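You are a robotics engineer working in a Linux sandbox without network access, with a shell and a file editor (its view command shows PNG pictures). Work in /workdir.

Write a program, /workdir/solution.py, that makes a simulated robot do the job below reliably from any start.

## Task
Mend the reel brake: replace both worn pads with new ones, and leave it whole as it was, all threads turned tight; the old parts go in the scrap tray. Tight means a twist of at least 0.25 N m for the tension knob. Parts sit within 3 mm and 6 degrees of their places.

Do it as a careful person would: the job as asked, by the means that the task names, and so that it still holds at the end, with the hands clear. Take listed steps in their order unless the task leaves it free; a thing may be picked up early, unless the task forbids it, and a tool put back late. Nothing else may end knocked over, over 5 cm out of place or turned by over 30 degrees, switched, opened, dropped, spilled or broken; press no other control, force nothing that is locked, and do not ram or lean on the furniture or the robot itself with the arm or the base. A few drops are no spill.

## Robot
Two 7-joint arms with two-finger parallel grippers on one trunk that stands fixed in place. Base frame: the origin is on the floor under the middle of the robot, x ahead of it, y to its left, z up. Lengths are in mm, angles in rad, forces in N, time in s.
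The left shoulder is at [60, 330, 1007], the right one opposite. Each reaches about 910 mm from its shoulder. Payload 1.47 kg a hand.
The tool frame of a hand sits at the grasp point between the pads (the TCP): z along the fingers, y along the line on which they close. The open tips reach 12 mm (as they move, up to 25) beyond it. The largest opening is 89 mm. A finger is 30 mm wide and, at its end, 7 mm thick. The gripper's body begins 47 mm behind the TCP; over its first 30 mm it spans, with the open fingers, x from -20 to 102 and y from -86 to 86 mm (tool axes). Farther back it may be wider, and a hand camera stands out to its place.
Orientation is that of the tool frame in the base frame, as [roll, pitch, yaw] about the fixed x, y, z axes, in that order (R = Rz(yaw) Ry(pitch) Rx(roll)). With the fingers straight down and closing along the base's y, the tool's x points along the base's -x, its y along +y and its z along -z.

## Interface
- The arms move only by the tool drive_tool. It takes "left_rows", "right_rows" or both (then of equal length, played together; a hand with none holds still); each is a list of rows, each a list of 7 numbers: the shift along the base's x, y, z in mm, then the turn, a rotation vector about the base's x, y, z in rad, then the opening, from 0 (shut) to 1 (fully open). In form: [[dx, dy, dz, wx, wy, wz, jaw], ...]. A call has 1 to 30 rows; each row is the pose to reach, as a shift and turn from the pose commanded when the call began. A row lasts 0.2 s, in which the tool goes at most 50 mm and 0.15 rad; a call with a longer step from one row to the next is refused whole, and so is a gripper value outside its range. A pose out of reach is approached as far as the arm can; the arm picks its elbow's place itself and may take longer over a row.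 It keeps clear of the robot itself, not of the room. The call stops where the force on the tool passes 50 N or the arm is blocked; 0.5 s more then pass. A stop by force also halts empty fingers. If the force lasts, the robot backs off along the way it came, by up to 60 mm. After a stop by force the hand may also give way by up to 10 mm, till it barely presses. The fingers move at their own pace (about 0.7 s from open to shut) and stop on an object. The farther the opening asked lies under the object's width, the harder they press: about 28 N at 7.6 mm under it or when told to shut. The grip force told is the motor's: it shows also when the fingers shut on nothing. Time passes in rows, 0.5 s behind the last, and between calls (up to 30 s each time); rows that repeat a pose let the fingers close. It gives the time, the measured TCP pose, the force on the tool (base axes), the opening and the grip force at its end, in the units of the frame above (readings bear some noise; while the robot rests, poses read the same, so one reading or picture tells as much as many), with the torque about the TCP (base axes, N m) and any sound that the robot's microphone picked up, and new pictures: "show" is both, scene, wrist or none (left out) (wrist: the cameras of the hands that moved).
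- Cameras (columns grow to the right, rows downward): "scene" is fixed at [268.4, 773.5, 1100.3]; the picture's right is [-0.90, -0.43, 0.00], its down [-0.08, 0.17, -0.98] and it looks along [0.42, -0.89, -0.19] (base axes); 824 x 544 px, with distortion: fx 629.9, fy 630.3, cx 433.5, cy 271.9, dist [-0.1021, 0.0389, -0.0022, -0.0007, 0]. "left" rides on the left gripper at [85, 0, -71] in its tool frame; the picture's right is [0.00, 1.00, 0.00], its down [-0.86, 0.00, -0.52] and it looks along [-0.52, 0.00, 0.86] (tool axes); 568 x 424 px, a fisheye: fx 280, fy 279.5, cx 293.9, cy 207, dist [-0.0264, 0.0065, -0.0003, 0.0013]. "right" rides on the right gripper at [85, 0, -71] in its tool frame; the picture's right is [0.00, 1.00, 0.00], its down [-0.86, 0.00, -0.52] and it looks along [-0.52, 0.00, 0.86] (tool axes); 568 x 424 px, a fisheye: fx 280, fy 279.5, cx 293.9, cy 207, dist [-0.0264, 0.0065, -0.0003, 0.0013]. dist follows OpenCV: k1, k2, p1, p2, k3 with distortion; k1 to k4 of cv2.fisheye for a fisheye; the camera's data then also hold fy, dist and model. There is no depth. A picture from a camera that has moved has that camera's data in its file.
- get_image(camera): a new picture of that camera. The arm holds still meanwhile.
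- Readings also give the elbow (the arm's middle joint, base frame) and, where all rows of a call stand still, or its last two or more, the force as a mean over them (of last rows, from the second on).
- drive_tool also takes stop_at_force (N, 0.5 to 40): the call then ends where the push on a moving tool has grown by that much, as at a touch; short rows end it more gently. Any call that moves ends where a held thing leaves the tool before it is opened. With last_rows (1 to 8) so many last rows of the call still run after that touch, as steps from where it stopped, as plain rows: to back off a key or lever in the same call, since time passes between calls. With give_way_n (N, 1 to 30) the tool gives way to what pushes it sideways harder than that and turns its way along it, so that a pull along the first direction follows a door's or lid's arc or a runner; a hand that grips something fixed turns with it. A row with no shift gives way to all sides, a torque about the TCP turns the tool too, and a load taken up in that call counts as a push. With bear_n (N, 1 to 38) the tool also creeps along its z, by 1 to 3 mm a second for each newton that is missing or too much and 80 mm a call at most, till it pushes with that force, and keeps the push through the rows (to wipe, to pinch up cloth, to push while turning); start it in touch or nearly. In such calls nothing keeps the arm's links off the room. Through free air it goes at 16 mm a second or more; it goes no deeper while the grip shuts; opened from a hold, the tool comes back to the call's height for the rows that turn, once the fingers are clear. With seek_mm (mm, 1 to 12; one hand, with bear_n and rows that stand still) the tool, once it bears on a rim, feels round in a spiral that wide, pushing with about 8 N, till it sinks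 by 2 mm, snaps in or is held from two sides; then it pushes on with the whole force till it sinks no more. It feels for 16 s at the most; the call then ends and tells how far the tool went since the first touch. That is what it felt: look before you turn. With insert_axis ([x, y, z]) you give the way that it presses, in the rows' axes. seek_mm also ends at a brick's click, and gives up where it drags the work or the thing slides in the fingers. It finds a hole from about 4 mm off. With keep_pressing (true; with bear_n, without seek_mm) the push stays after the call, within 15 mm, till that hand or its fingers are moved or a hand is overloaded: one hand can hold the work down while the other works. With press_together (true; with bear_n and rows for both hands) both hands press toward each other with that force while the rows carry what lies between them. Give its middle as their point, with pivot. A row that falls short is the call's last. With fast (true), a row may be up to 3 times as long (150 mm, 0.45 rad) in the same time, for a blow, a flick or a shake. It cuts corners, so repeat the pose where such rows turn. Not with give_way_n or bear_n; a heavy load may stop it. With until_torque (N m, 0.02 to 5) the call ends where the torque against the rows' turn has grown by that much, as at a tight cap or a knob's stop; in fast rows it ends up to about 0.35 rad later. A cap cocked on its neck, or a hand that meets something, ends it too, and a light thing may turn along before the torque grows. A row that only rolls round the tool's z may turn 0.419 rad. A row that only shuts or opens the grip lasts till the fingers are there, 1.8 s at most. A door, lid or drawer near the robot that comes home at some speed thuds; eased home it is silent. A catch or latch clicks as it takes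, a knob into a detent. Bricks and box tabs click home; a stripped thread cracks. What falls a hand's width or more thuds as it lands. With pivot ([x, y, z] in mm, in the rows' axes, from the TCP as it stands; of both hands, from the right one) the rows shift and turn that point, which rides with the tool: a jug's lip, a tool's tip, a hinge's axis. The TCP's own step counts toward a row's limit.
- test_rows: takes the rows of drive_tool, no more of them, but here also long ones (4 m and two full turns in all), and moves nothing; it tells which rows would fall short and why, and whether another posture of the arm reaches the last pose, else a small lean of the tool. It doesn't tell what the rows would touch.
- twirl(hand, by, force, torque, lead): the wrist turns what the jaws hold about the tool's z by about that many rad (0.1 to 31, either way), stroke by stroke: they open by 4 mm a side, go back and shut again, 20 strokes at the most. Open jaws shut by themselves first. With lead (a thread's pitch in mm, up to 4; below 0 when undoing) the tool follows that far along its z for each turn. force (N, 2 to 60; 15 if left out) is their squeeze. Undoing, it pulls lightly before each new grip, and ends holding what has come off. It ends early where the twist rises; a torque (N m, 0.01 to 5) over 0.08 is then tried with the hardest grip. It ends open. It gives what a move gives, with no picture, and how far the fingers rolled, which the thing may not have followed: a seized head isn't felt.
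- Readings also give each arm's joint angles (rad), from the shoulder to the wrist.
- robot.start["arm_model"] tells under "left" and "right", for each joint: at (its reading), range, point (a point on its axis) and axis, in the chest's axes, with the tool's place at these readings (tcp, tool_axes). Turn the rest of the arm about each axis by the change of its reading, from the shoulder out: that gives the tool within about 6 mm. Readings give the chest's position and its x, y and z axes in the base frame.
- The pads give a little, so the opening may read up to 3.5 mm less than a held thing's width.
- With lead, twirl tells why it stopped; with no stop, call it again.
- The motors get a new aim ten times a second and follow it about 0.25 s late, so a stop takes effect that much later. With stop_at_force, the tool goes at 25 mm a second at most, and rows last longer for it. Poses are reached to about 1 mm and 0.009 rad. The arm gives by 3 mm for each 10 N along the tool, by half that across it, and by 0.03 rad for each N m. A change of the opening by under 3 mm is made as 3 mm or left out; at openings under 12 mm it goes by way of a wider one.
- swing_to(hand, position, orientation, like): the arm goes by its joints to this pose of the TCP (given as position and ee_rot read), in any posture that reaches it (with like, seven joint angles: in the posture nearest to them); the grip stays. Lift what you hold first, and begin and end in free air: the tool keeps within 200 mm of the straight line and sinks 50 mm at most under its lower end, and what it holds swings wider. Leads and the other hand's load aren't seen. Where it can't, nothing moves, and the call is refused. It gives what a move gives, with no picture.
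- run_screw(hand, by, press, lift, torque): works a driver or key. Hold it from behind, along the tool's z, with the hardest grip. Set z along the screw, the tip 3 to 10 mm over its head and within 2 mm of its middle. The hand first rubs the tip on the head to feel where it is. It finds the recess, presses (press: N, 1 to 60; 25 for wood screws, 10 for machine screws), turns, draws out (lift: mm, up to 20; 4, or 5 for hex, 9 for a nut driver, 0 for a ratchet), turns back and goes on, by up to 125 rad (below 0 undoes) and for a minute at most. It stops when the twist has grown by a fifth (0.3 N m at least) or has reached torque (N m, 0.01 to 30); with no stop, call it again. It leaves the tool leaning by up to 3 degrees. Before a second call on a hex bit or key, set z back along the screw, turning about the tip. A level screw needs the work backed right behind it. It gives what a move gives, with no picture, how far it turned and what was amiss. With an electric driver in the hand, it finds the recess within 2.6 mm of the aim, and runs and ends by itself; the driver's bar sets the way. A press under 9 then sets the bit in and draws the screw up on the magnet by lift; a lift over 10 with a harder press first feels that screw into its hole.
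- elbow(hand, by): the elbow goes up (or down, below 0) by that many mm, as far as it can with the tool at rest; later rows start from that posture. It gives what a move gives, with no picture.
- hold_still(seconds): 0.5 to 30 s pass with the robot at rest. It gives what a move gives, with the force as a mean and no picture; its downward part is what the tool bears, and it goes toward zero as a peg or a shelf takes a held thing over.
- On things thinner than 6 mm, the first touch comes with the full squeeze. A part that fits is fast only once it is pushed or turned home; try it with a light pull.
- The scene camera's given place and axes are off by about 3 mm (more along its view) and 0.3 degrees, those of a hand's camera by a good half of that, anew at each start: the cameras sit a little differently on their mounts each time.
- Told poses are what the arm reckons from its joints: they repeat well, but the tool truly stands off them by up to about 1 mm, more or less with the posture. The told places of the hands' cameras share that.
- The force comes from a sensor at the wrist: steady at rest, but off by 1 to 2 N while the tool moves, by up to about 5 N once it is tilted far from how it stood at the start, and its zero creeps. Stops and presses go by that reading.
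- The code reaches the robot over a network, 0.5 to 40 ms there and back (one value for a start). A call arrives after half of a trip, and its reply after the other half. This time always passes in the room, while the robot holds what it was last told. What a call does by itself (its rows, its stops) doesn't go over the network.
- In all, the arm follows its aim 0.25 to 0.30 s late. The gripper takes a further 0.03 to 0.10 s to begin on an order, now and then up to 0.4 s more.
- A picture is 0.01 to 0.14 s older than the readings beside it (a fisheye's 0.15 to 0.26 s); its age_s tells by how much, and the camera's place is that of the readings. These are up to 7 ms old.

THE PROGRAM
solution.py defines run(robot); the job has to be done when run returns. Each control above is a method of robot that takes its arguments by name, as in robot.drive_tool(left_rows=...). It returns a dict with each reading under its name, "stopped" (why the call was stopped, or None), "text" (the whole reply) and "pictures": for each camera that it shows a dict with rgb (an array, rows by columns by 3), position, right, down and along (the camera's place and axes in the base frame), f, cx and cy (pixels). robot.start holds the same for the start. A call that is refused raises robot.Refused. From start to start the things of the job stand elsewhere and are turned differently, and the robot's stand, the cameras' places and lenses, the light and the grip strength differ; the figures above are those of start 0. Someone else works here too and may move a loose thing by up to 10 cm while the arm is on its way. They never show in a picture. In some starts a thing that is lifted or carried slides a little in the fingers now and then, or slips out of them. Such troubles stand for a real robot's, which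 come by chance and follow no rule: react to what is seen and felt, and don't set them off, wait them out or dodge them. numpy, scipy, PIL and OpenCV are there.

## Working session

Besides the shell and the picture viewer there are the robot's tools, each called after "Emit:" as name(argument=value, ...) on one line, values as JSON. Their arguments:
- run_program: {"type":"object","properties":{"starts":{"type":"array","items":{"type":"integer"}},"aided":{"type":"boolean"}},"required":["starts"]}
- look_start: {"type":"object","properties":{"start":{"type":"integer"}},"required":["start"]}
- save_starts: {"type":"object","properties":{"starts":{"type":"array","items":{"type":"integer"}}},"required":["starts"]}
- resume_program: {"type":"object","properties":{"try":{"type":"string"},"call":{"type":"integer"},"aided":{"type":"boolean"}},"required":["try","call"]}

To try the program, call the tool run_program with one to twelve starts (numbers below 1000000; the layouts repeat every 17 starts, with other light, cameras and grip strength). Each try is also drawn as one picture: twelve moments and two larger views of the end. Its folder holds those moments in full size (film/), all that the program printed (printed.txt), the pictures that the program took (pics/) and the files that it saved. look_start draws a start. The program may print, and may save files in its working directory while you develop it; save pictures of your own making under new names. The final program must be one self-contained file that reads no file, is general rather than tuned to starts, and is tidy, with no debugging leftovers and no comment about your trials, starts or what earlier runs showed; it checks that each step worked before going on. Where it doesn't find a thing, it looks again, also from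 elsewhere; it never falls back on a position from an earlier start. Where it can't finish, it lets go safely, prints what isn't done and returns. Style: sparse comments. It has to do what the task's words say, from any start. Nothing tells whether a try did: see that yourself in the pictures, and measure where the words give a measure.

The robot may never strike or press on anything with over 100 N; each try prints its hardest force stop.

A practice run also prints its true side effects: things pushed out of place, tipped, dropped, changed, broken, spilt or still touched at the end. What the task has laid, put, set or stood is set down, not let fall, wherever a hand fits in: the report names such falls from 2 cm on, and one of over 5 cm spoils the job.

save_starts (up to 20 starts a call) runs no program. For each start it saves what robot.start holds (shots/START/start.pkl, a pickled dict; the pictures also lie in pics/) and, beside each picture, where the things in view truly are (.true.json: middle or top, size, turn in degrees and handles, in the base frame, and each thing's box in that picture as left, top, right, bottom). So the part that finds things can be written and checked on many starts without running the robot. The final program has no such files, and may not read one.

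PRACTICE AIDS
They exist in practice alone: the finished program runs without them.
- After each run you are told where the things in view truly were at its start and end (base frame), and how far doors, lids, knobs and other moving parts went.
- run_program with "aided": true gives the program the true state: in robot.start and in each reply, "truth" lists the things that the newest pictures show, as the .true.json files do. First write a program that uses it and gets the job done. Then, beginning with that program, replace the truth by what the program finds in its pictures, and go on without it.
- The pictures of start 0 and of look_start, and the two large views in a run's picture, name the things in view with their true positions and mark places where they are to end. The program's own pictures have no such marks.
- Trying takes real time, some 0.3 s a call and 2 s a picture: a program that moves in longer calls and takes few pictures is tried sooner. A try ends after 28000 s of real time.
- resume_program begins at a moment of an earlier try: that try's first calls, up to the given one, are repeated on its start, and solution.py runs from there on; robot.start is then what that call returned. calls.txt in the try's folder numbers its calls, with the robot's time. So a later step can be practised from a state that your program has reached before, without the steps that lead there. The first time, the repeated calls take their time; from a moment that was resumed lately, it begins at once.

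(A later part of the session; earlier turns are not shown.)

```bash
cd /workdir; cat dev/v1.py; cat dev/v2.py; cat dev/cal2.py; cat dev/t6.py
```

```text
import numpy as np, cv2, pickle, glob
from scipy.spatial.transform import Rotation as Rot
from scipy.optimize import least_squares
np.set_printoptions(precision=2, suppress=True, linewidth=170)
UP = np.array([0., 0, 1])
BENCH = 740.
def unit(v):
    return v / (np.linalg.norm(v, axis=-1, keepdims=True) + 1e-12)
def heading(a):
    a = np.asarray(a, float)
    return np.stack([np.cos(a), np.sin(a), 0 * a], -1)
def tip(opening):
    return np.sqrt(54.7 ** 2 - (opening / 2 - 9.4) ** 2) - 30

class View:
    def __init__(s, pic, p, R, opening, fix=np.zeros(6)):
        s.pic, s.p, s.R, s.opening = pic, p, R, opening
        s.mount(fix)
        rgb = s.rgb = np.asarray(pic['rgb'])
        r, g, b = cv2.split(cv2.GaussianBlur(rgb.astype(np.float32), (0, 0), 0.7))
        s.opp = cv2.merge([(r + g + b) / 3, 1.5 * (r - g), b - g])
    def mount(s, fix):
        axes = np.array([s.pic[k] for k in ('right', 'down', 'along')], float)
        s.eye = np.array(s.pic['position']) + fix[:3] @ axes
        s.axes = Rot.from_rotvec(fix[3:] / 1000).as_matrix() @ axes
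    def project(s, points):
        pic, c = s.pic, (np.asarray(points, float) - s.eye) @ s.axes.T
        r = np.hypot(c[..., 0], c[..., 1]) + 1e-9
        angle = np.arctan2(r, c[..., 2])
        k = angle * np.polyval([*pic['dist'][::-1], 1], angle ** 2) / r
        return np.stack([pic['f'] * k * c[..., 0] + pic['cx'], pic['fy'] * k * c[..., 1] + pic['cy']], -1)
    def sample(s, image, uv):
        uv = uv.astype(np.float32)
        return cv2.remap(image, uv[..., 0], uv[..., 1], cv2.INTER_LINEAR)
    def edges(s, points, tangents, reach):
        uv = s.project(points)
        n = unit((s.project(points + 0.1 * tangents) - uv)[:, ::-1] * [1, -1])
        t = np.arange(-reach - 1, reach + 1.1, 0.5)
        profile = s.sample(s.opp, uv[:, None] + t[:, None] * n[:, None])
        g = np.linalg.norm(profile[:, 2:] - profile[:, :-2], axis=-1)
        k = np.argmax((g * np.exp(-0.5 * (t[1:-1] / reach) ** 2))[:, 1:-1], 1) + 1
        a, b, c = (g[np.arange(len(k)), k + d] for d in (-1, 0, 1))
        shift = t[k + 1] + 0.25 * np.clip((a - c) / np.minimum(a - 2 * b + c, -1e-3), -2, 2)
        ok = (b >= np.maximum(a, c) * 0.98) & (b > 4) & (uv.min(1) > reach + 2) & (uv[:, 0] < 560)
        return uv + shift[:, None] * n, n, ok * np.minimum(1, b / 12)

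def logs(pat='01*'):
    return {f.split('/')[-2]: pickle.load(open(f, 'rb')) for f in sorted(glob.glob(f'/workdir/runs/{pat}/log.pkl'))}
def mk(e, fix=np.zeros(6)):
    return View(e['pic'], e['p'], Rot.from_matrix(e['R']), e['opening'], fix)

def plate_outline(eye, half=60., top=12.):
    P, T = [], []
    for a in np.arange(4) * np.pi / 2:
        out, along = heading(a), heading(a + np.pi / 2)
        for u in np.linspace(-50, 50, 21):
            P.append(half * out + u * along + UP * (0 if eye @ out > half else top)); T.append(along)
    P, T = np.array(P), np.array(T)
    d = (eye - P)
    hidden = np.zeros(len(P), bool)
    for z in np.arange(15, 160, 6):
        hidden |= np.linalg.norm((P + d * ((z - P[:, 2]) / d[:, 2])[:, None])[:, :2], axis=1) < 32
    return P[~hidden], T[~hidden]
import sys; sys.path.insert(0,'/workdir/dev')
from v1 import *
from collections import namedtuple
Kind = namedtuple('Kind', 'width height hole bevel colour')
KINDS = {'spring collar': Kind(38, 9, 8.8, 1.3, 'steel'), 'coil spring': Kind(28, 32, 0, 2.5, 'yellow'), 'pressure plate': Kind(50, 10, 8.8, 1.3, 'yellow'),
 'worn pad': Kind(56, 6, 8.8, .4, 'dark'), 'brake pad': Kind(56, 6, 8.8, .4, 'cork'), 'brake disc': Kind(50, 14, 8.8, 1.3, 'steel'), 'tension knob': Kind(44, 22, 8, 1.5, 'red')}
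def rounded(core, along, out, side, radius, eye):
    """The visible line on an edge that is rounded between the faces out and side, and which of them face the eye."""
    ray = eye - core
    wall, cap = (out * ray).sum(1) > 0, side * ray[:, 2] > 0
    n = unit(np.cross(along, ray))
    n *= np.sign((n * (out + side * UP)).sum(1))[:, None]
    return core + radius * np.where((wall & cap)[:, None], out, n), wall, cap
def part_outline(k, pose, eye):
    turn = Rot.from_rotvec([*pose[3:5], 0]) * Rot.from_rotvec(UP * pose[5])
    e = turn.inv().apply(eye - pose[:3])
    a = np.arange(72) * np.pi / 36
    r, ends = np.full(72, k.width / 2), [k.height / 2, -k.height / 2]
    knob = k.colour == 'red'
    if knob:
        d = (a + np.pi / 6) % (np.pi / 3) - np.pi / 6
        r = np.maximum(r, 21 * np.cos(d) + np.sqrt(np.maximum(16 - (21 * np.sin(d)) ** 2, 0)))
        ends[1] = -3
    rim = (r - k.bevel)[:, None] * heading(a)
    along = unit(np.roll(rim, -1, 0) - np.roll(rim, 1, 0))
    P, T, seen = [], [], []
    for z, side in zip(ends, (1, -1)):
        p, wall, cap = rounded(rim + UP * (z - side * k.bevel), along, np.cross(along, UP), side, k.bevel, e)
        P.append(p), T.append(along), seen.append(wall | cap if k.hole and not knob else wall ^ cap)
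        if k.hole:
            b, out = k.bevel * (not knob), heading(a[::3])
            p, wall, cap = rounded((k.hole + b) * out + UP * (z - side * b), along[::3] * 0 + np.cross(UP, out), -out, side, b, e)
            P.append(p), T.append(np.cross(UP, out)), seen.append(cap)
    d = np.hypot(*e[:2])
    z = np.arange(ends[1] + 1.5, ends[0] - 1, 1.)[:, None] * UP
    for s in (1, -1):
        P.append(k.width / 2 * heading(np.arctan2(e[1], e[0]) + s * np.arccos(min(1, k.width / 2 / d))) + z)
        T.append(0 * z + UP); seen.append(np.full(len(z), d > k.width and not knob))
    return turn.apply(np.concatenate(P)) + pose[:3], turn.apply(np.concatenate(T)), np.concatenate(seen)
def fit(views, outline, x, sigma, reaches=(8, 4, 2, 2)):
    x = prior = np.array(x, float); sigma = np.array(sigma, float)
    for reach in reaches:
        found = []
        for i, v in enumerate(views):
            P, T, seen = outline(x, i)
            uv, n, w = v.edges(P, T, reach)
            found.append((uv[seen], n[seen], seen, w[seen]))
        weight = np.concatenate([f[3] for f in found])
        def misfit(x):
            return np.concatenate([((views[i].project(outline(x, i)[0][seen]) - uv) * n).sum(1) for i, (uv, n, seen, _) in enumerate(found)])
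        r = misfit(x)
        J = np.array([(misfit(x + d) - r) * 1e5 for d in np.diag(sigma / 1e5)]).T
        step = np.zeros(len(x))
        for _ in range(5):
            w = weight / (reach ** 2 / 4 + 4 * (r + J @ step) ** 2)
            step = -np.linalg.solve((J.T * w) @ J + np.eye(len(x)), (J.T * w) @ r + (x - prior) / sigma)
        x = x + step * sigma
    return x, np.sum(weight * (abs(r + J @ step) < 1)) / max(len(r), 1)
def draw(v, P, seen, box, sc):
    x0, y0, x1, y1 = box
    im = cv2.resize(v.rgb[y0:y1, x0:x1], None, fx=sc, fy=sc, interpolation=cv2.INTER_CUBIC)
    for u in v.project(P[seen]): cv2.circle(im, tuple(((u - [x0, y0] + .5) * sc - .5).round().astype(int)), 1, (0, 255, 255), -1)
    return im
def sheet(ims, cols):
    ims = list(ims)
    while len(ims) % cols: ims.append(ims[0] * 0)
    cv2.imwrite('/workdir/pics/z.png', np.vstack([np.hstack(ims[i:i + cols]) for i in range(0, len(ims), cols)])[..., ::-1])
import sys; sys.path.insert(0,'/workdir/dev')
from v1 import *
def outline(eye, half, rho, rt, zt, top):
    a = np.repeat(np.arange(4) * np.pi / 2, 17)
    out, T = heading(a), heading(a + np.pi / 2)
    P = (half - rho) * out + np.tile(np.linspace(-50, 50, 17), 4)[:, None] * T
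    P[:, 2] = np.where(out @ eye > 60, rho, top - rho)
    N = unit(np.cross(T, P - eye))
    P += rho * N * np.sign(((P - [0, 0, 6]) * N).sum(1))[:, None] * np.where((out @ eye > 60), 1, 1)[:, None]
    d = eye - P
    seen = np.ones(len(P), bool)
    for z in np.arange(15, 160, 6):
        seen &= np.linalg.norm((P + d * ((z - P[:, 2]) / d[:, 2])[:, None])[:, :2], axis=1) > 32
    a = np.arange(24) * np.pi / 12
    return np.r_[P, rt * heading(a) + UP * zt], np.r_[T, heading(a + np.pi / 2)], np.r_[seen, np.ones(24, bool)]
def solve(res, x, sig, x0):
    for it in range(3):
        r = res(x); J = np.array([(res(x + d) - r) / 1e-2 for d in np.eye(len(x)) * 1e-2]).T
        w = 1 / (1 + (r / 0.5) ** 2) / 1.0 ** 2
        x = x - np.linalg.solve((J.T * w) @ J + np.diag(sig ** -2.), (J.T * w) @ r + (x - x0) / sig ** 2)
    return x
def calib(views, c, dims, dsig, zsig):
    n = len(views)
    x = np.r_[np.zeros(6), c, BENCH, 0, dims, np.zeros(3 * n)]; x0 = x.copy()
    sig = np.r_[1.5,1.5,1.5,2.,2.,2.,20,20,zsig,50, dsig, np.full(3*n, .3)]
    def world(x, i, v):
        v.mount(x[:6]); Rz = Rot.from_rotvec(UP * x[9] / 1000); o = x[6:9] + x[15+3*i:18+3*i]
        P, T, ok = outline(Rz.inv().apply(v.eye - o), *x[10:15])
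        return Rz.apply(P) + o, Rz.apply(T), ok
    for k, reach in enumerate((8, 4, 2, 2)):
        data = []
        for i, v in enumerate(views):
            P, T, ok = world(x, i, v)
            uv, nn, w = v.edges(P, T, reach)
            w = w * ok * ((uv[:, 1] < 225) | (abs(uv[:,0]-294)<60))
            if k < 2: w[-24:] = 0
            data.append((uv, nn, w))
        def res(x):
            return np.concatenate([w * ((v.project(world(x, i, v)[0]) - uv) * nn).sum(1) for i, (v, (uv, nn, w)) in enumerate(zip(views, data))]) * min(1, 2 / reach)
        x = solve(res, x, sig, x0)
    r = res(x); r = r[r != 0]
    return x, np.median(abs(r)), len(r)
if __name__ == '__main__':
  D = []
  dims = np.array([60, 2, 4.3, 157, 12])
  for name, L in logs().items():
    c = np.array([t for e in L[:4] for t in e['truth'] if t['name'] == 'tension knob'][0]['centre'][:2])
    for side in ('left', 'right'):
        views = [mk(e) for e in L if e['side'] == side and e['tag'] in ('calib', 'over knob')]
        if len(views) < 6: continue
        x, m, n = calib(views, c + [1, -1], dims, [.5,2,2,3,.5], .3)
        print(name, side, len(views), x[:6], x[6:9] - [*c, BENCH], x[9:15], round(m, 2), n, abs(x[15:]).max().round(2)); D.append(x[10:15])
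  print(np.mean(D, 0))
import sys; sys.path.insert(0,'/workdir/dev')
from v2 import *
import cal2
def knob(d, pose, eye):
    R0,lc,lr,bev,hole,low,hz=d
    turn = Rot.from_rotvec(UP * pose[3]); e = turn.inv().apply(eye - pose[:3])
    a = np.arange(72) * np.pi / 36
    dd = (a + np.pi / 6) % (np.pi / 3) - np.pi / 6
    r = np.maximum(R0, lc * np.cos(dd) + np.sqrt(np.maximum(lr**2 - (lc * np.sin(dd)) ** 2, 0)))
    rim = (r - bev)[:, None] * heading(a); along = unit(np.roll(rim, -1, 0) - np.roll(rim, 1, 0))
    P,T,S=[],[],[]
    for z,side in ((11,1),(low,-1)):
        p,wall,cap=rounded(rim+UP*(z-side*bev),along,np.cross(along,UP),side,bev,e)
        P.append(p);T.append(along);S.append(wall^cap)
    P.append(hole*heading(a[::3])+UP*hz);T.append(heading(a[::3]+np.pi/2));S.append(np.ones(24,bool))
    return turn.apply(np.concatenate(P))+pose[:3],turn.apply(np.concatenate(T)),np.concatenate(S)
D=[];ims=[]
for name, L in logs().items():
    c = np.array([t for e in L[:4] for t in e['truth'] if t['name'] == 'tension knob'][0]['centre'][:2])
    for side in ('left','right'):
        views = [mk(e) for e in L if e['side'] == side and e['tag'] in ('calib', 'over knob')]
        if len(views)<6: continue
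        x, m, n = cal2.calib(views, c + [1, -1], np.array([59.65,2.3,4.85,157.6,11.9]), [.1,.1,.1,.2,.1], .2)
        for v in views: v.mount(x[:6])
        x0=np.r_[22,21,4,1.5,8,-3,11,x[6:8],-np.pi/2,np.zeros(18)]
        f=lambda y,i:knob(y[:7],np.r_[np.r_[y[7:9],886]+y[10+3*i:13+3*i],y[9]],views[i].eye)
        y,q=fit(views,f,x0,np.r_[1,1,1,1,1,2,1,1,1,.05,np.full(18,.3)],(4,3,2,2,2))
        print(name,side,y[:7],y[7:9]-x[6:8],(y[9]*57.3+90).round(1),round(q,2)); D.append(y[:7])
        if name in('011_start0','011_start8'):
            for i in (1,3,4,5):
                v=views[i]; u=v.project(np.r_[c,890]).astype(int); ims.append(draw(v,*f(y,i)[::2],(u[0]-66,u[1]-66,u[0]+66,u[1]+66),3))
print(np.mean(D,0)); sheet(ims,4)
```

```bash
cd /workdir; cat dev/t4.py; echo ------; cat dev/t7.py; echo -----; cat dev/kin.py; echo ----; cat dev/crop.py; cat dev/mont.py; cat dev/lm.py; ls shots | head -50; ls shots/0 shots/0/pics; ls runs
```

```text
import sys; sys.path.insert(0,'/workdir/dev')
from v2 import *
import cal2
RES={}
for name, L in logs().items():
    c = np.array([t for e in L[:4] for t in e['truth'] if t['name'] == 'tension knob'][0]['centre'][:2])
    views = [mk(e) for e in L if e['side'] == 'left' and e['tag'] in ('calib', 'over knob')]
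    if len(views)<6: continue
    x, m, n = cal2.calib(views, c + [1, -1], np.array([59.65,2.3,4.85,157.6,11.9]), [.1,.1,.1,.2,.1], .2)
    fix=x[:6]
    for i,g in enumerate(L):
        if g['tag']!='gripped' or g['side']!='left' or g['opening']<20 or i+2>=len(L) or L[i+2]['opening']<20: continue
        T=[t for t in g['truth'] if t['name'] in KINDS]
        aim=g['p']+g['R']@[8,0,18]
        t=min(T,key=lambda t:np.linalg.norm(t['centre']-aim)+abs(KINDS[t['name']].width-g['opening']))
        k=KINDS[t['name']]; nm=t['name']
        true=np.r_[t['centre'][:2],t['foot_top_z'][0]+k.height/2]
        inhand=g['R'].T@(true-g['p']); inhand[1]=0
        out=[]
        for h in (g,L[i+1],L[i+2]):
            vh=mk(h,fix); Rh=vh.R; yh=np.arctan2(-h['R'][1,0],-h['R'][0,0]); Fh=Rot.from_rotvec(UP*yh)
            exp=Rh.apply(inhand)+h['p']
            def pose(x): return np.r_[exp+Fh.apply(x[:3]),Fh.apply([x[3],x[4],0])[:2],yh+x[5]]
            x,qh=fit([vh],lambda x,i:part_outline(k,pose(x),vh.eye),np.zeros(6),[3,.7,3,.005,.05,.02],(6,3,2,2))
            out.append(np.r_[x[:3],x[4]*57.3,qh])
        out=np.array(out)
        RES.setdefault((nm,L[i+1]['tag']),[]).append(out)
        if name=='010_start5' and nm=='spring collar' or name=='011_start13': print(name,nm,out)
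for k,r in sorted(RES.items()):
    r=np.array(r); print(k,len(r)); print('   abs last  mean',r[:,2].mean(0),'sd',r[:,2].std(0)); d=r[:,2]-r[:,0]; print('   last-first mean',d.mean(0),'sd',d.std(0))
------
import sys; sys.path.insert(0,'/workdir/dev')
from v2 import *
import kin
st=pickle.load(open('/workdir/shots/5/start.pkl','rb')); M=kin.Model(st,'right')
t,R,P,A=M.fk(M.at); print('joint points in tool frame'); print((P-t)@R); print(A@R); print(M.lo,M.hi)
X,Y=np.meshgrid(np.arange(1100,-400,-3.),np.arange(300,-1000,-3.),indexing='ij')
row=[]
for nm in ('011_start13','011_start8','011_start0'):
    e=logs(nm)[nm][2]; v=mk(e)
    im=v.sample(v.rgb,v.project(np.dstack([X,Y,X*0])))
    for x in range(-300,1100,100): cv2.line(im,(0,(1100-x)//3),(775,(1100-x)//3),(255,255,255) if x else (255,0,0),1)
    for y in range(-900,300,100): cv2.line(im,((300-y)//3,0),((300-y)//3,500),(255,255,255) if y%500 else (255,0,0),1)
    row.append(im)
sheet(row,3)
-----
import numpy as np, pickle, sys
from scipy.spatial.transform import Rotation as Rot
from scipy.optimize import least_squares
sys.path.insert(0,'/workdir/dev')
from base import tool_rot
class Model:
    def __init__(s, start, side):
        m = start['arm_model'][side]
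        s.at = np.array(m['at']); s.lo, s.hi = np.array(m['range']).T
        C = np.array(start['chest axes']).T; o = np.array(start['chest position'])
        s.pt = np.array(m['point']) @ C.T + o
        s.ax = np.array(m['axis']) @ C.T; s.ax /= np.linalg.norm(s.ax, axis=1)[:, None]
        s.tcp = C @ m['tcp'] + o; s.R0 = Rot.from_matrix(C @ np.array(m['tool_axes']).T).as_matrix()
    def fk(s, q):
        R, t = np.eye(3), np.zeros(3); P = []; A = []
        Rs = Rot.from_rotvec(s.ax * (q - s.at)[:, None]).as_matrix()
        for i in range(7):
            P.append(R @ s.pt[i] + t); A.append(R @ s.ax[i])
            t = t + R @ (s.pt[i] - Rs[i] @ s.pt[i]); R = R @ Rs[i]
        return R @ s.tcp + t, R @ s.R0, np.array(P), np.array(A)
    def ik(s, p, R, q0, wel=0.02):
        def res(q):
            t, Rq, P, A = s.fk(q)
            n = P[4] - P[0]; side = np.cross(n, [0, 0, 1]); side /= np.linalg.norm(side)
            return np.r_[t - p, 300 * Rot.from_matrix(Rq @ R.as_matrix().T).as_rotvec(), wel * (P[3] - P[0]) @ side, 0.05 * (q - q0)]
        r = least_squares(res, np.clip(q0, s.lo + .06, s.hi - .06), bounds=(s.lo + .05, s.hi - .05))
        return r.x, np.linalg.norm(r.fun[:6])
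if __name__ == '__main__':
    st = pickle.load(open('/workdir/shots/5/start.pkl', 'rb'))
    M = Model(st, 'left')
    print(M.fk(np.array([1.735, 1.213, -1.538, 1.995, 1.473, 0.721, 2.8]))[0])
    for T in (0, 0.63):
      for D, z in ((310, 770), (400, 770), (480, 770), (560, 770), (530, 930), (620, 830), (620, 930), (700, 930), (740, 930)):
        print('tilt', T, 'D', D, 'z', z)
        for rel in (20, 40, 60, 90):
            az = -0.4
            p = np.array([60 + D * np.cos(az), 330 + D * np.sin(az), z])
            q, e = M.ik(p, tool_rot(az + np.radians(rel), T), np.array([.4, 0, 0, 1.9, 0, 1.5, -2.4]))
            print('   rel', rel, np.round(q, 2), round(e, 1), 'elbow', M.fk(q)[2][3].round(), 'wrist', M.fk(q)[2][4].round())
----
import sys; sys.path.insert(0,'/workdir/dev')
from v0 import *
ims=[]
for name in sys.argv[1].split(','):
    L=pickle.load(open(f'/workdir/runs/{name}/log.pkl','rb'))
    for e in L:
        if e['tag'] in sys.argv[2].split(','):
            x0,y0,x1,y1=map(int,sys.argv[3].split(','))
            sc=float(sys.argv[5])
            ims.append(cv2.resize(e['pic']['rgb'][y0:y1,x0:x1],None,fx=sc,fy=sc,interpolation=cv2.INTER_CUBIC))
cols=int(sys.argv[4])
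while len(ims)%cols: ims.append(ims[0]*0)
M=np.vstack([np.hstack(ims[i:i+cols]) for i in range(0,len(ims),cols)])
cv2.imwrite('/workdir/pics/z.png',M[...,::-1])
import sys
from PIL import Image, ImageDraw
def mont(files, out='/workdir/pics/z.png', cols=3, scale=1.0, crop=None):
    ims=[Image.open(f).convert('RGB') for f in files]
    if crop: ims=[i.crop(crop) for i in ims]
    ims=[i.resize((int(i.width*scale),int(i.height*scale)),Image.LANCZOS) for i in ims]
    w=max(i.width for i in ims); h=max(i.height for i in ims)
    cols=min(cols,len(ims))
    M=Image.new('RGB',(w*cols,h*((len(ims)+cols-1)//cols)))
    for k,i in enumerate(ims):
        ImageDraw.Draw(i).text((3,3),'/'.join(files[k].split('/')[-3:]),fill=(255,255,0))
        M.paste(i,((k%cols)*w,(k//cols)*h))
    M.save(out)
if __name__=='__main__':
    a=sys.argv[1:]; k={}
    while a[0].startswith('-'):
        o=a.pop(0); v=a.pop(0)
        if o=='-c': k['cols']=int(v)
        if o=='-s': k['scale']=float(v)
        if o=='-o': k['out']=v
        if o=='-r': k['crop']=tuple(map(int,v.split(',')))
    mont(a,**k)
import sys, pickle, numpy as np
from PIL import Image, ImageDraw
# usage: lm.py run tags|indices [cols] [scale] [crop]
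L=pickle.load(open(f'/workdir/runs/{sys.argv[1]}/log.pkl','rb'))
sel=sys.argv[2].split(',')
idx=[i for i,e in enumerate(L) if e['tag'] in sel or str(i) in sel]
cols=int(sys.argv[3]) if len(sys.argv)>3 else 4
sc=float(sys.argv[4]) if len(sys.argv)>4 else 0.75
ims=[]
for i in idx:
    im=Image.fromarray(np.asarray(L[i]['pic']['rgb'],np.uint8))
    if len(sys.argv)>5: im=im.crop(tuple(map(int,sys.argv[5].split(','))))
    im=im.resize((int(im.width*sc),int(im.height*sc)),Image.LANCZOS)
    ImageDraw.Draw(im).text((3,3),f"{i} {L[i]['side']} {L[i]['tag']}",fill=(255,255,0)); ims.append(im)
w,h=ims[0].size; cols=min(cols,len(ims))
M=Image.new('RGB',(w*cols,h*((len(ims)+cols-1)//cols)))
for k,im in enumerate(ims): M.paste(im,((k%cols)*w,(k//cols)*h))
M.save('/workdir/pics/z.png'); print(len(L),idx)
0
1
10
101
1010
11
1111
12
1212
13
1313
14
1414
15
1515
16
1616
1717
1818
1919
2
202
2020
3
303
4
404
5
505
6
606
7
707
8
808
9
909
shots/0:
pics
start.pkl

shots/0/pics:
000_left.json
000_left.png
000_left.true.json
000_right.json
000_right.png
000_right.true.json
000_scene.json
000_scene.png
000_scene.true.json
002_start5
003_start5
004_start5
005_start5
006_start5
007_start5
008_start5
009_start5
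010_start5
011_start0
011_start10
011_start13
011_start2
011_start4
011_start8
```

View /workdir/start0/pics/000_scene.png

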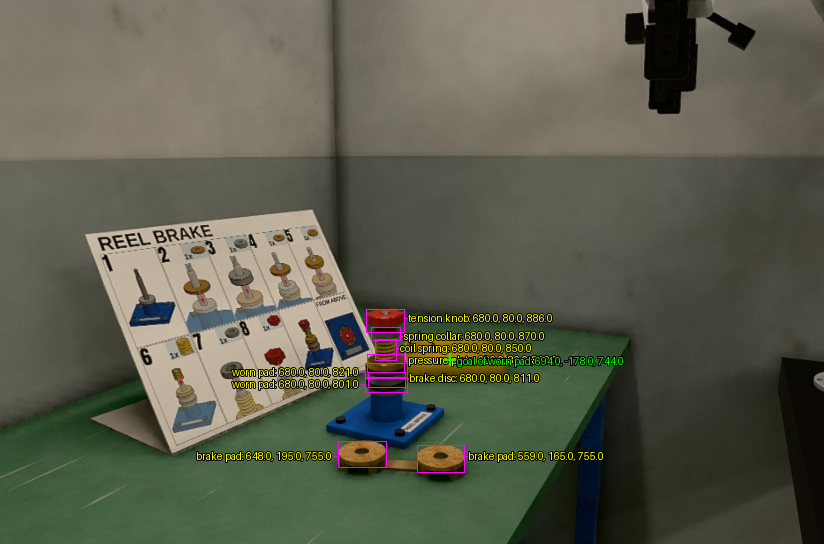

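View /workdir/start0/pics/000_left.png

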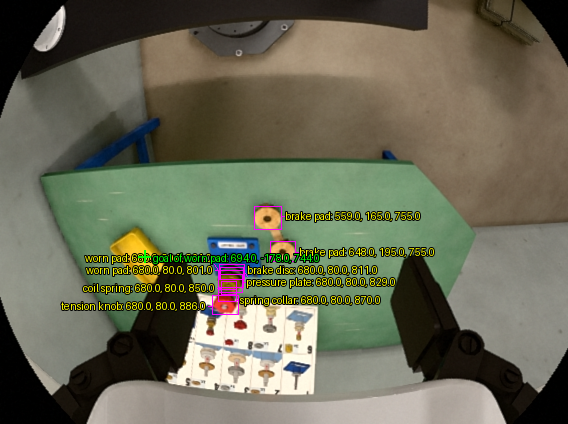

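View /workdir/start0/pics/000_right.png

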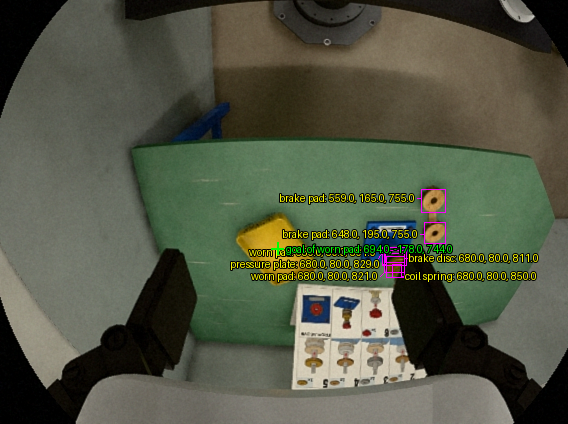

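```bash
cd /workdir; python dev/lm.py 011_start8 survey,home,calib,"over knob" 4 0.7; python - <<'E'
import pickle
L=pickle.load(open('/workdir/runs/011_start8/log.pkl','rb'))
print([ (i,e['side'][0],e['tag']) for i,e in enumerate(L)])
print(L[0]['pic'].keys(), L[0]['truth'])
st=pickle.load(open('/workdir/shots/8/start.pkl','rb')); print(st.keys())
E
tail -30 runs/011_start8/printed.txt | cut -c1-220; ls runs/011_start8; tail -5 runs/011_start8/calls.txt
```

```text
64 [0, 1, 2, 3, 4, 5, 6, 7, 8, 9, 10, 11, 12]
[(0, 'l', 'survey'), (1, 'l', 'home'), (2, 'r', 'survey'), (3, 'r', 'home'), (4, 'r', 'calib'), (5, 'r', 'calib'), (6, 'r', 'calib'), (7, 'l', 'calib'), (8, 'l', 'calib'), (9, 'l', 'calib'), (10, 'l', 'over knob'), (11, 'l', 'over knob'), (12, 'l', 'over knob'), (13, 'l', 'knob gripped'), (14, 'l', 'knob free'), (15, 'l', 'knob lifted'), (16, 'l', 'over spot'), (17, 'l', 'after put'), (18, 'l', 'over stack'), (19, 'l', 'gripped'), (20, 'l', 'lifted'), (21, 'l', 'over spot'), (22, 'l', 'after put'), (23, 'l', 'over stack'), (24, 'l', 'gripped'), (25, 'l', 'lifted'), (26, 'l', 'over spot'), (27, 'l', 'after put'), (28, 'l', 'over stack'), (29, 'l', 'gripped'), (30, 'l', 'lifted'), (31, 'l', 'over spot'), (32, 'l', 'after put'), (33, 'r', 'over stack'), (34, 'r', 'gripped'), (35, 'r', 'lifted'), (36, 'r', 'tray'), (37, 'r', 'over spot'), (38, 'r', 'after put'), (39, 'l', 'over stack'), (40, 'l', 'gripped'), (41, 'l', 'lifted'), (42, 'l', 'over spot'), (43, 'l', 'after put'), (44, 'r', 'over stack'), (45, 'r', 'gripped'), (46, 'r', 'lifted'), (47, 'r', 'tray'), (48, 'r', 'over spot'), (49, 'r', 'after put'), (50, 'l', 'before pick'), (51, 'l', 'around'), (52, 'l', 'gripped'), (53, 'l', 'raised'), (54, 'l', 'over spindle'), (55, 'l', 'seated'), (56, 'l', 'after fit'),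 (57, 'l', 'before pick'), (58, 'l', 'before pick'), (59, 'l', 'around'), (60, 'l', 'gripped'), (61, 'l', 'raised'), (62, 'l', 'over spindle'), (63, 'l', 'seated')]
dict_keys(['position', 'right', 'down', 'along', 'f', 'cx', 'cy', 'fy', 'dist', 'model', 'age_s', 'rgb']) [{'name': 'brake pad', 'centre': [362.0, 260.0, 755.0], 'size': [56.0, 56.0, 6.0], 'yaw': -63.0, 'tilt': 0, 'foot_top_z': [752.0, 758.0]}, {'name': 'brake disc', 'centre': [530.0, 80.0, 811.0], 'size': [50.0, 50.0, 14.0], 'yaw': -90.0, 'tilt': 0, 'foot_top_z': [804.0, 818.0]}, {'name': 'brake pad', 'centre': [445.0, 303.0, 755.0], 'size': [56.0, 56.0, 6.0], 'yaw': -63.0, 'tilt': 0, 'foot_top_z': [752.0, 758.0]}, {'name': 'pressure plate', 'centre': [530.0, 80.0, 829.0], 'size': [50.0, 50.0, 10.0], 'yaw': -90.0, 'tilt': 0, 'foot_top_z': [824.0, 834.0]}, {'name': 'coil spring', 'centre': [530.0, 80.0, 850.0], 'size': [28.0, 28.0, 32.0], 'yaw': -90.0, 'tilt': 0, 'foot_top_z': [834.0, 866.0]}, {'name': 'spring collar', 'centre': [530.0, 80.0, 870.0], 'size': [38.0, 38.0, 9.0], 'yaw': -90.0, 'tilt': 0, 'foot_top_z': [866.0, 875.0]}, {'name': 'tension knob', 'centre': [530.0, 80.0, 886.0], 'size': [50.0, 44.0, 22.0], 'yaw': -90.0, 'tilt': 0, 'foot_top_z': [875.0, 897.0]}, {'name': 'worn pad', 'centre': [530.0, 80.0, 801.0], 'size': [56.0, 56.0, 6.0], 'yaw': -90.0, 'tilt': 0, 'foot_top_z': [798.0, 804.0]}, {'name': 'worn pad', 'centre': [530.0, 80.0, 821.0], 'size': [56.0, 56.0, 6.0], 'yaw': -90.0, 'tilt': 0, 'foot_top_z': [818.0, 824.0]}, {'name': 'scrap tray', 'top': [418.0, -96.0, 744.0], 'size': [114.0, 164.0], 'yaw': -124.0}, {'name': 'pad rest', 'centre': [403.0, 281.0, 746.0], 'size': [40.0, 150.0, 12.0], 'yaw': -63.0, 'tilt': 0, 'foot_top_z': [740.0, 752.0]}, {'name': 'scrap tray', 'centre': [418.0, -96.0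, 755.0], 'size': [120.0, 170.0, 30.0], 'yaw': -124.0, 'tilt': 0, 'foot_top_z': [740.0, 770.0]}, {'name': 'reel brake leaflet', 'centre': [803.0, 57.0, 873.0], 'size': [420.0, 193.0, 265.0], 'yaw': -93.0, 'tilt': 0, 'foot_top_z': [740.0, 1005.0]}]
dict_keys(['stopped', 'text', 'time', 'left_position', 'left_ee_rot', 'left_force', 'left_moment', 'left_opening', 'left_grip_force', 'left_joint angles', 'left_elbow', 'right_position', 'right_ee_rot', 'right_force', 'right_moment', 'right_opening', 'right_grip_force', 'right_joint angles', 'right_elbow', 'chest position', 'chest axes', 'pictures', 'arm_model'])
   held raised brake pad (array([10.88,  0.82, 18.44]), [363.0, 260.0, 815.0], 0) 56.0
   held over spindle brake pad (array([10.53,  0.55, 18.43]), [531.0, 80.0, 911.0], 1) 56.0
seated brake pad       l t 295.6 p [528.7  82.2 822.4] e [ 0.22 -0.26  0.25] f [1.5 0.2 0.3] m [-0.02  0.19 -0.13] o 56.0 q [ 0.63  0.31 -0.27  2.2   1.24  0.62  1.12] stopped in row 3 (left hand): the force on the tool 
   held seated brake pad (array([10.6 ,  0.62, 18.76]), [530.0, 80.0, 801.0], 0) 56.0
   sits ([529.0, 80.0, 801.0], 0)
!!! MOVED brake disc 561.3243269269558 {'name': 'brake disc', 'centre': [394.0, -78.0, 757.0], 'size': [50.0, 50.0, 14.0], 'yaw': -101.0, 'tilt': 0, 'foot_top_z': [750.0, 764.0]}
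at brake disc          l t 309.0 p [391.6 -76.3 769.7] e [0.3  0.19 0.84] f [ 0.8 -0.1 -0.5] m [ 0.    0.06 -0.02] o 68.0 q [-1.47 -0.65  2.51  2.01  2.71 -0.1   1.15] 
   held around brake disc (array([ 5.12, -0.38, 11.98]), [394.0, -78.0, 757.0], 0) 68.0
grip                   l t 310.5 p [391.5 -76.8 770.6] e [ 0.2  -0.31  1.74] f [ 0.3 -0.2  2.3] m [ 0.01  0.06 -0.01] o 55.7 q [-1.47 -0.65  2.51  2.01  2.71 -0.1   1.15] 
!!! MOVED scrap tray [419. -94. 755.] {'name': 'scrap tray', 'centre': [422.0, -93.0, 755.0], 'size': [120.0, 170.0, 30.0], 'yaw': -124.0, 'tilt': 0, 'foot_top_z': [740.0, 770.0]}
   held gripped brake disc (array([ 5.49,  1.52, 12.84]), [395.0, -77.0, 757.0], 0) 55.7
   held raised brake disc (array([ 5.1 ,  0.64, 12.75]), [395.0, -77.0, 816.0], 0) 55.7
   held over spindle brake disc (array([ 5.88,  2.2 , 13.22]), [434.0, -32.0, 921.0], 1) 55.7
seated brake disc      l t 319.5 p [436.5 -22.9 829.2] e [-188.86 -217.93    0.34] f [ 1.  -1.  -2.2] m [0.1  0.12 0.  ] o 55.7 q [-2.19 -0.32  3.    2.08  2.94 -0.12  0.27] 
   held seated brake disc (array([ 5.74,  1.2 , 13.44]), [440.0, -24.0, 815.0], 1) 55.7
!!! CAUGHT
!!! STOP 322.2 stopped in row 4 (left hand): the force on the tool passed its limit at 60 N (the readings are from after the stop); the commanded pose is now the measured one
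!!! FAILED  49, in play
    r = s.read(s.robot.drive_tool(**{s.side + '_rows': rows}, **k))
               ~~~~~~~~~~~~~~~~~~^^^^^^^^^^^^^^^^^^^^^^^^^^^^^^^^^
           ~~~~~~~~~~~~^^
Refused: row 1 steps farther than a row can; nothing moved

[{'name': 'brake pad', 'centre': [529.0, 80.0, 801.0], 'size': [56.0, 56.0, 6.0], 'yaw': -77.0, 'tilt': 0, 'foot_top_z': [798.0, 804.0]}, {'name': 'brake disc', 'centre': [499.0, 45.0, 817.0], 'size': [50.0, 50.0, 14.0],
[{'name': 'brake pad', 'centre': [529.0, 80.0, 801.0], 'size': [56.0, 56.0, 6.0], 'yaw': -77.0, 'tilt': 0, 'foot_top_z': [798.0, 804.0]}, {'name': 'brake disc', 'centre': [499.0, 45.0, 817.0], 'size': [50.0, 50.0, 14.0],
[{'name': 'brake pad', 'centre': [529.0, 80.0, 801.0], 'size': [56.0, 56.0, 6.0], 'yaw': -77.0, 'tilt': 0, 'foot_top_z': [798.0, 804.0]}, {'name': 'brake disc', 'centre': [499.0, 45.0, 817.0], 'size': [50.0, 50.0, 14.0],
calls.txt
film
film.png
log.pkl
pics
printed.txt
solution.py
247 320.3 s drive_tool
248 322.2 s drive_tool
249 322.2 s get_image
250 322.2 s get_image
251 322.2 s get_image
```

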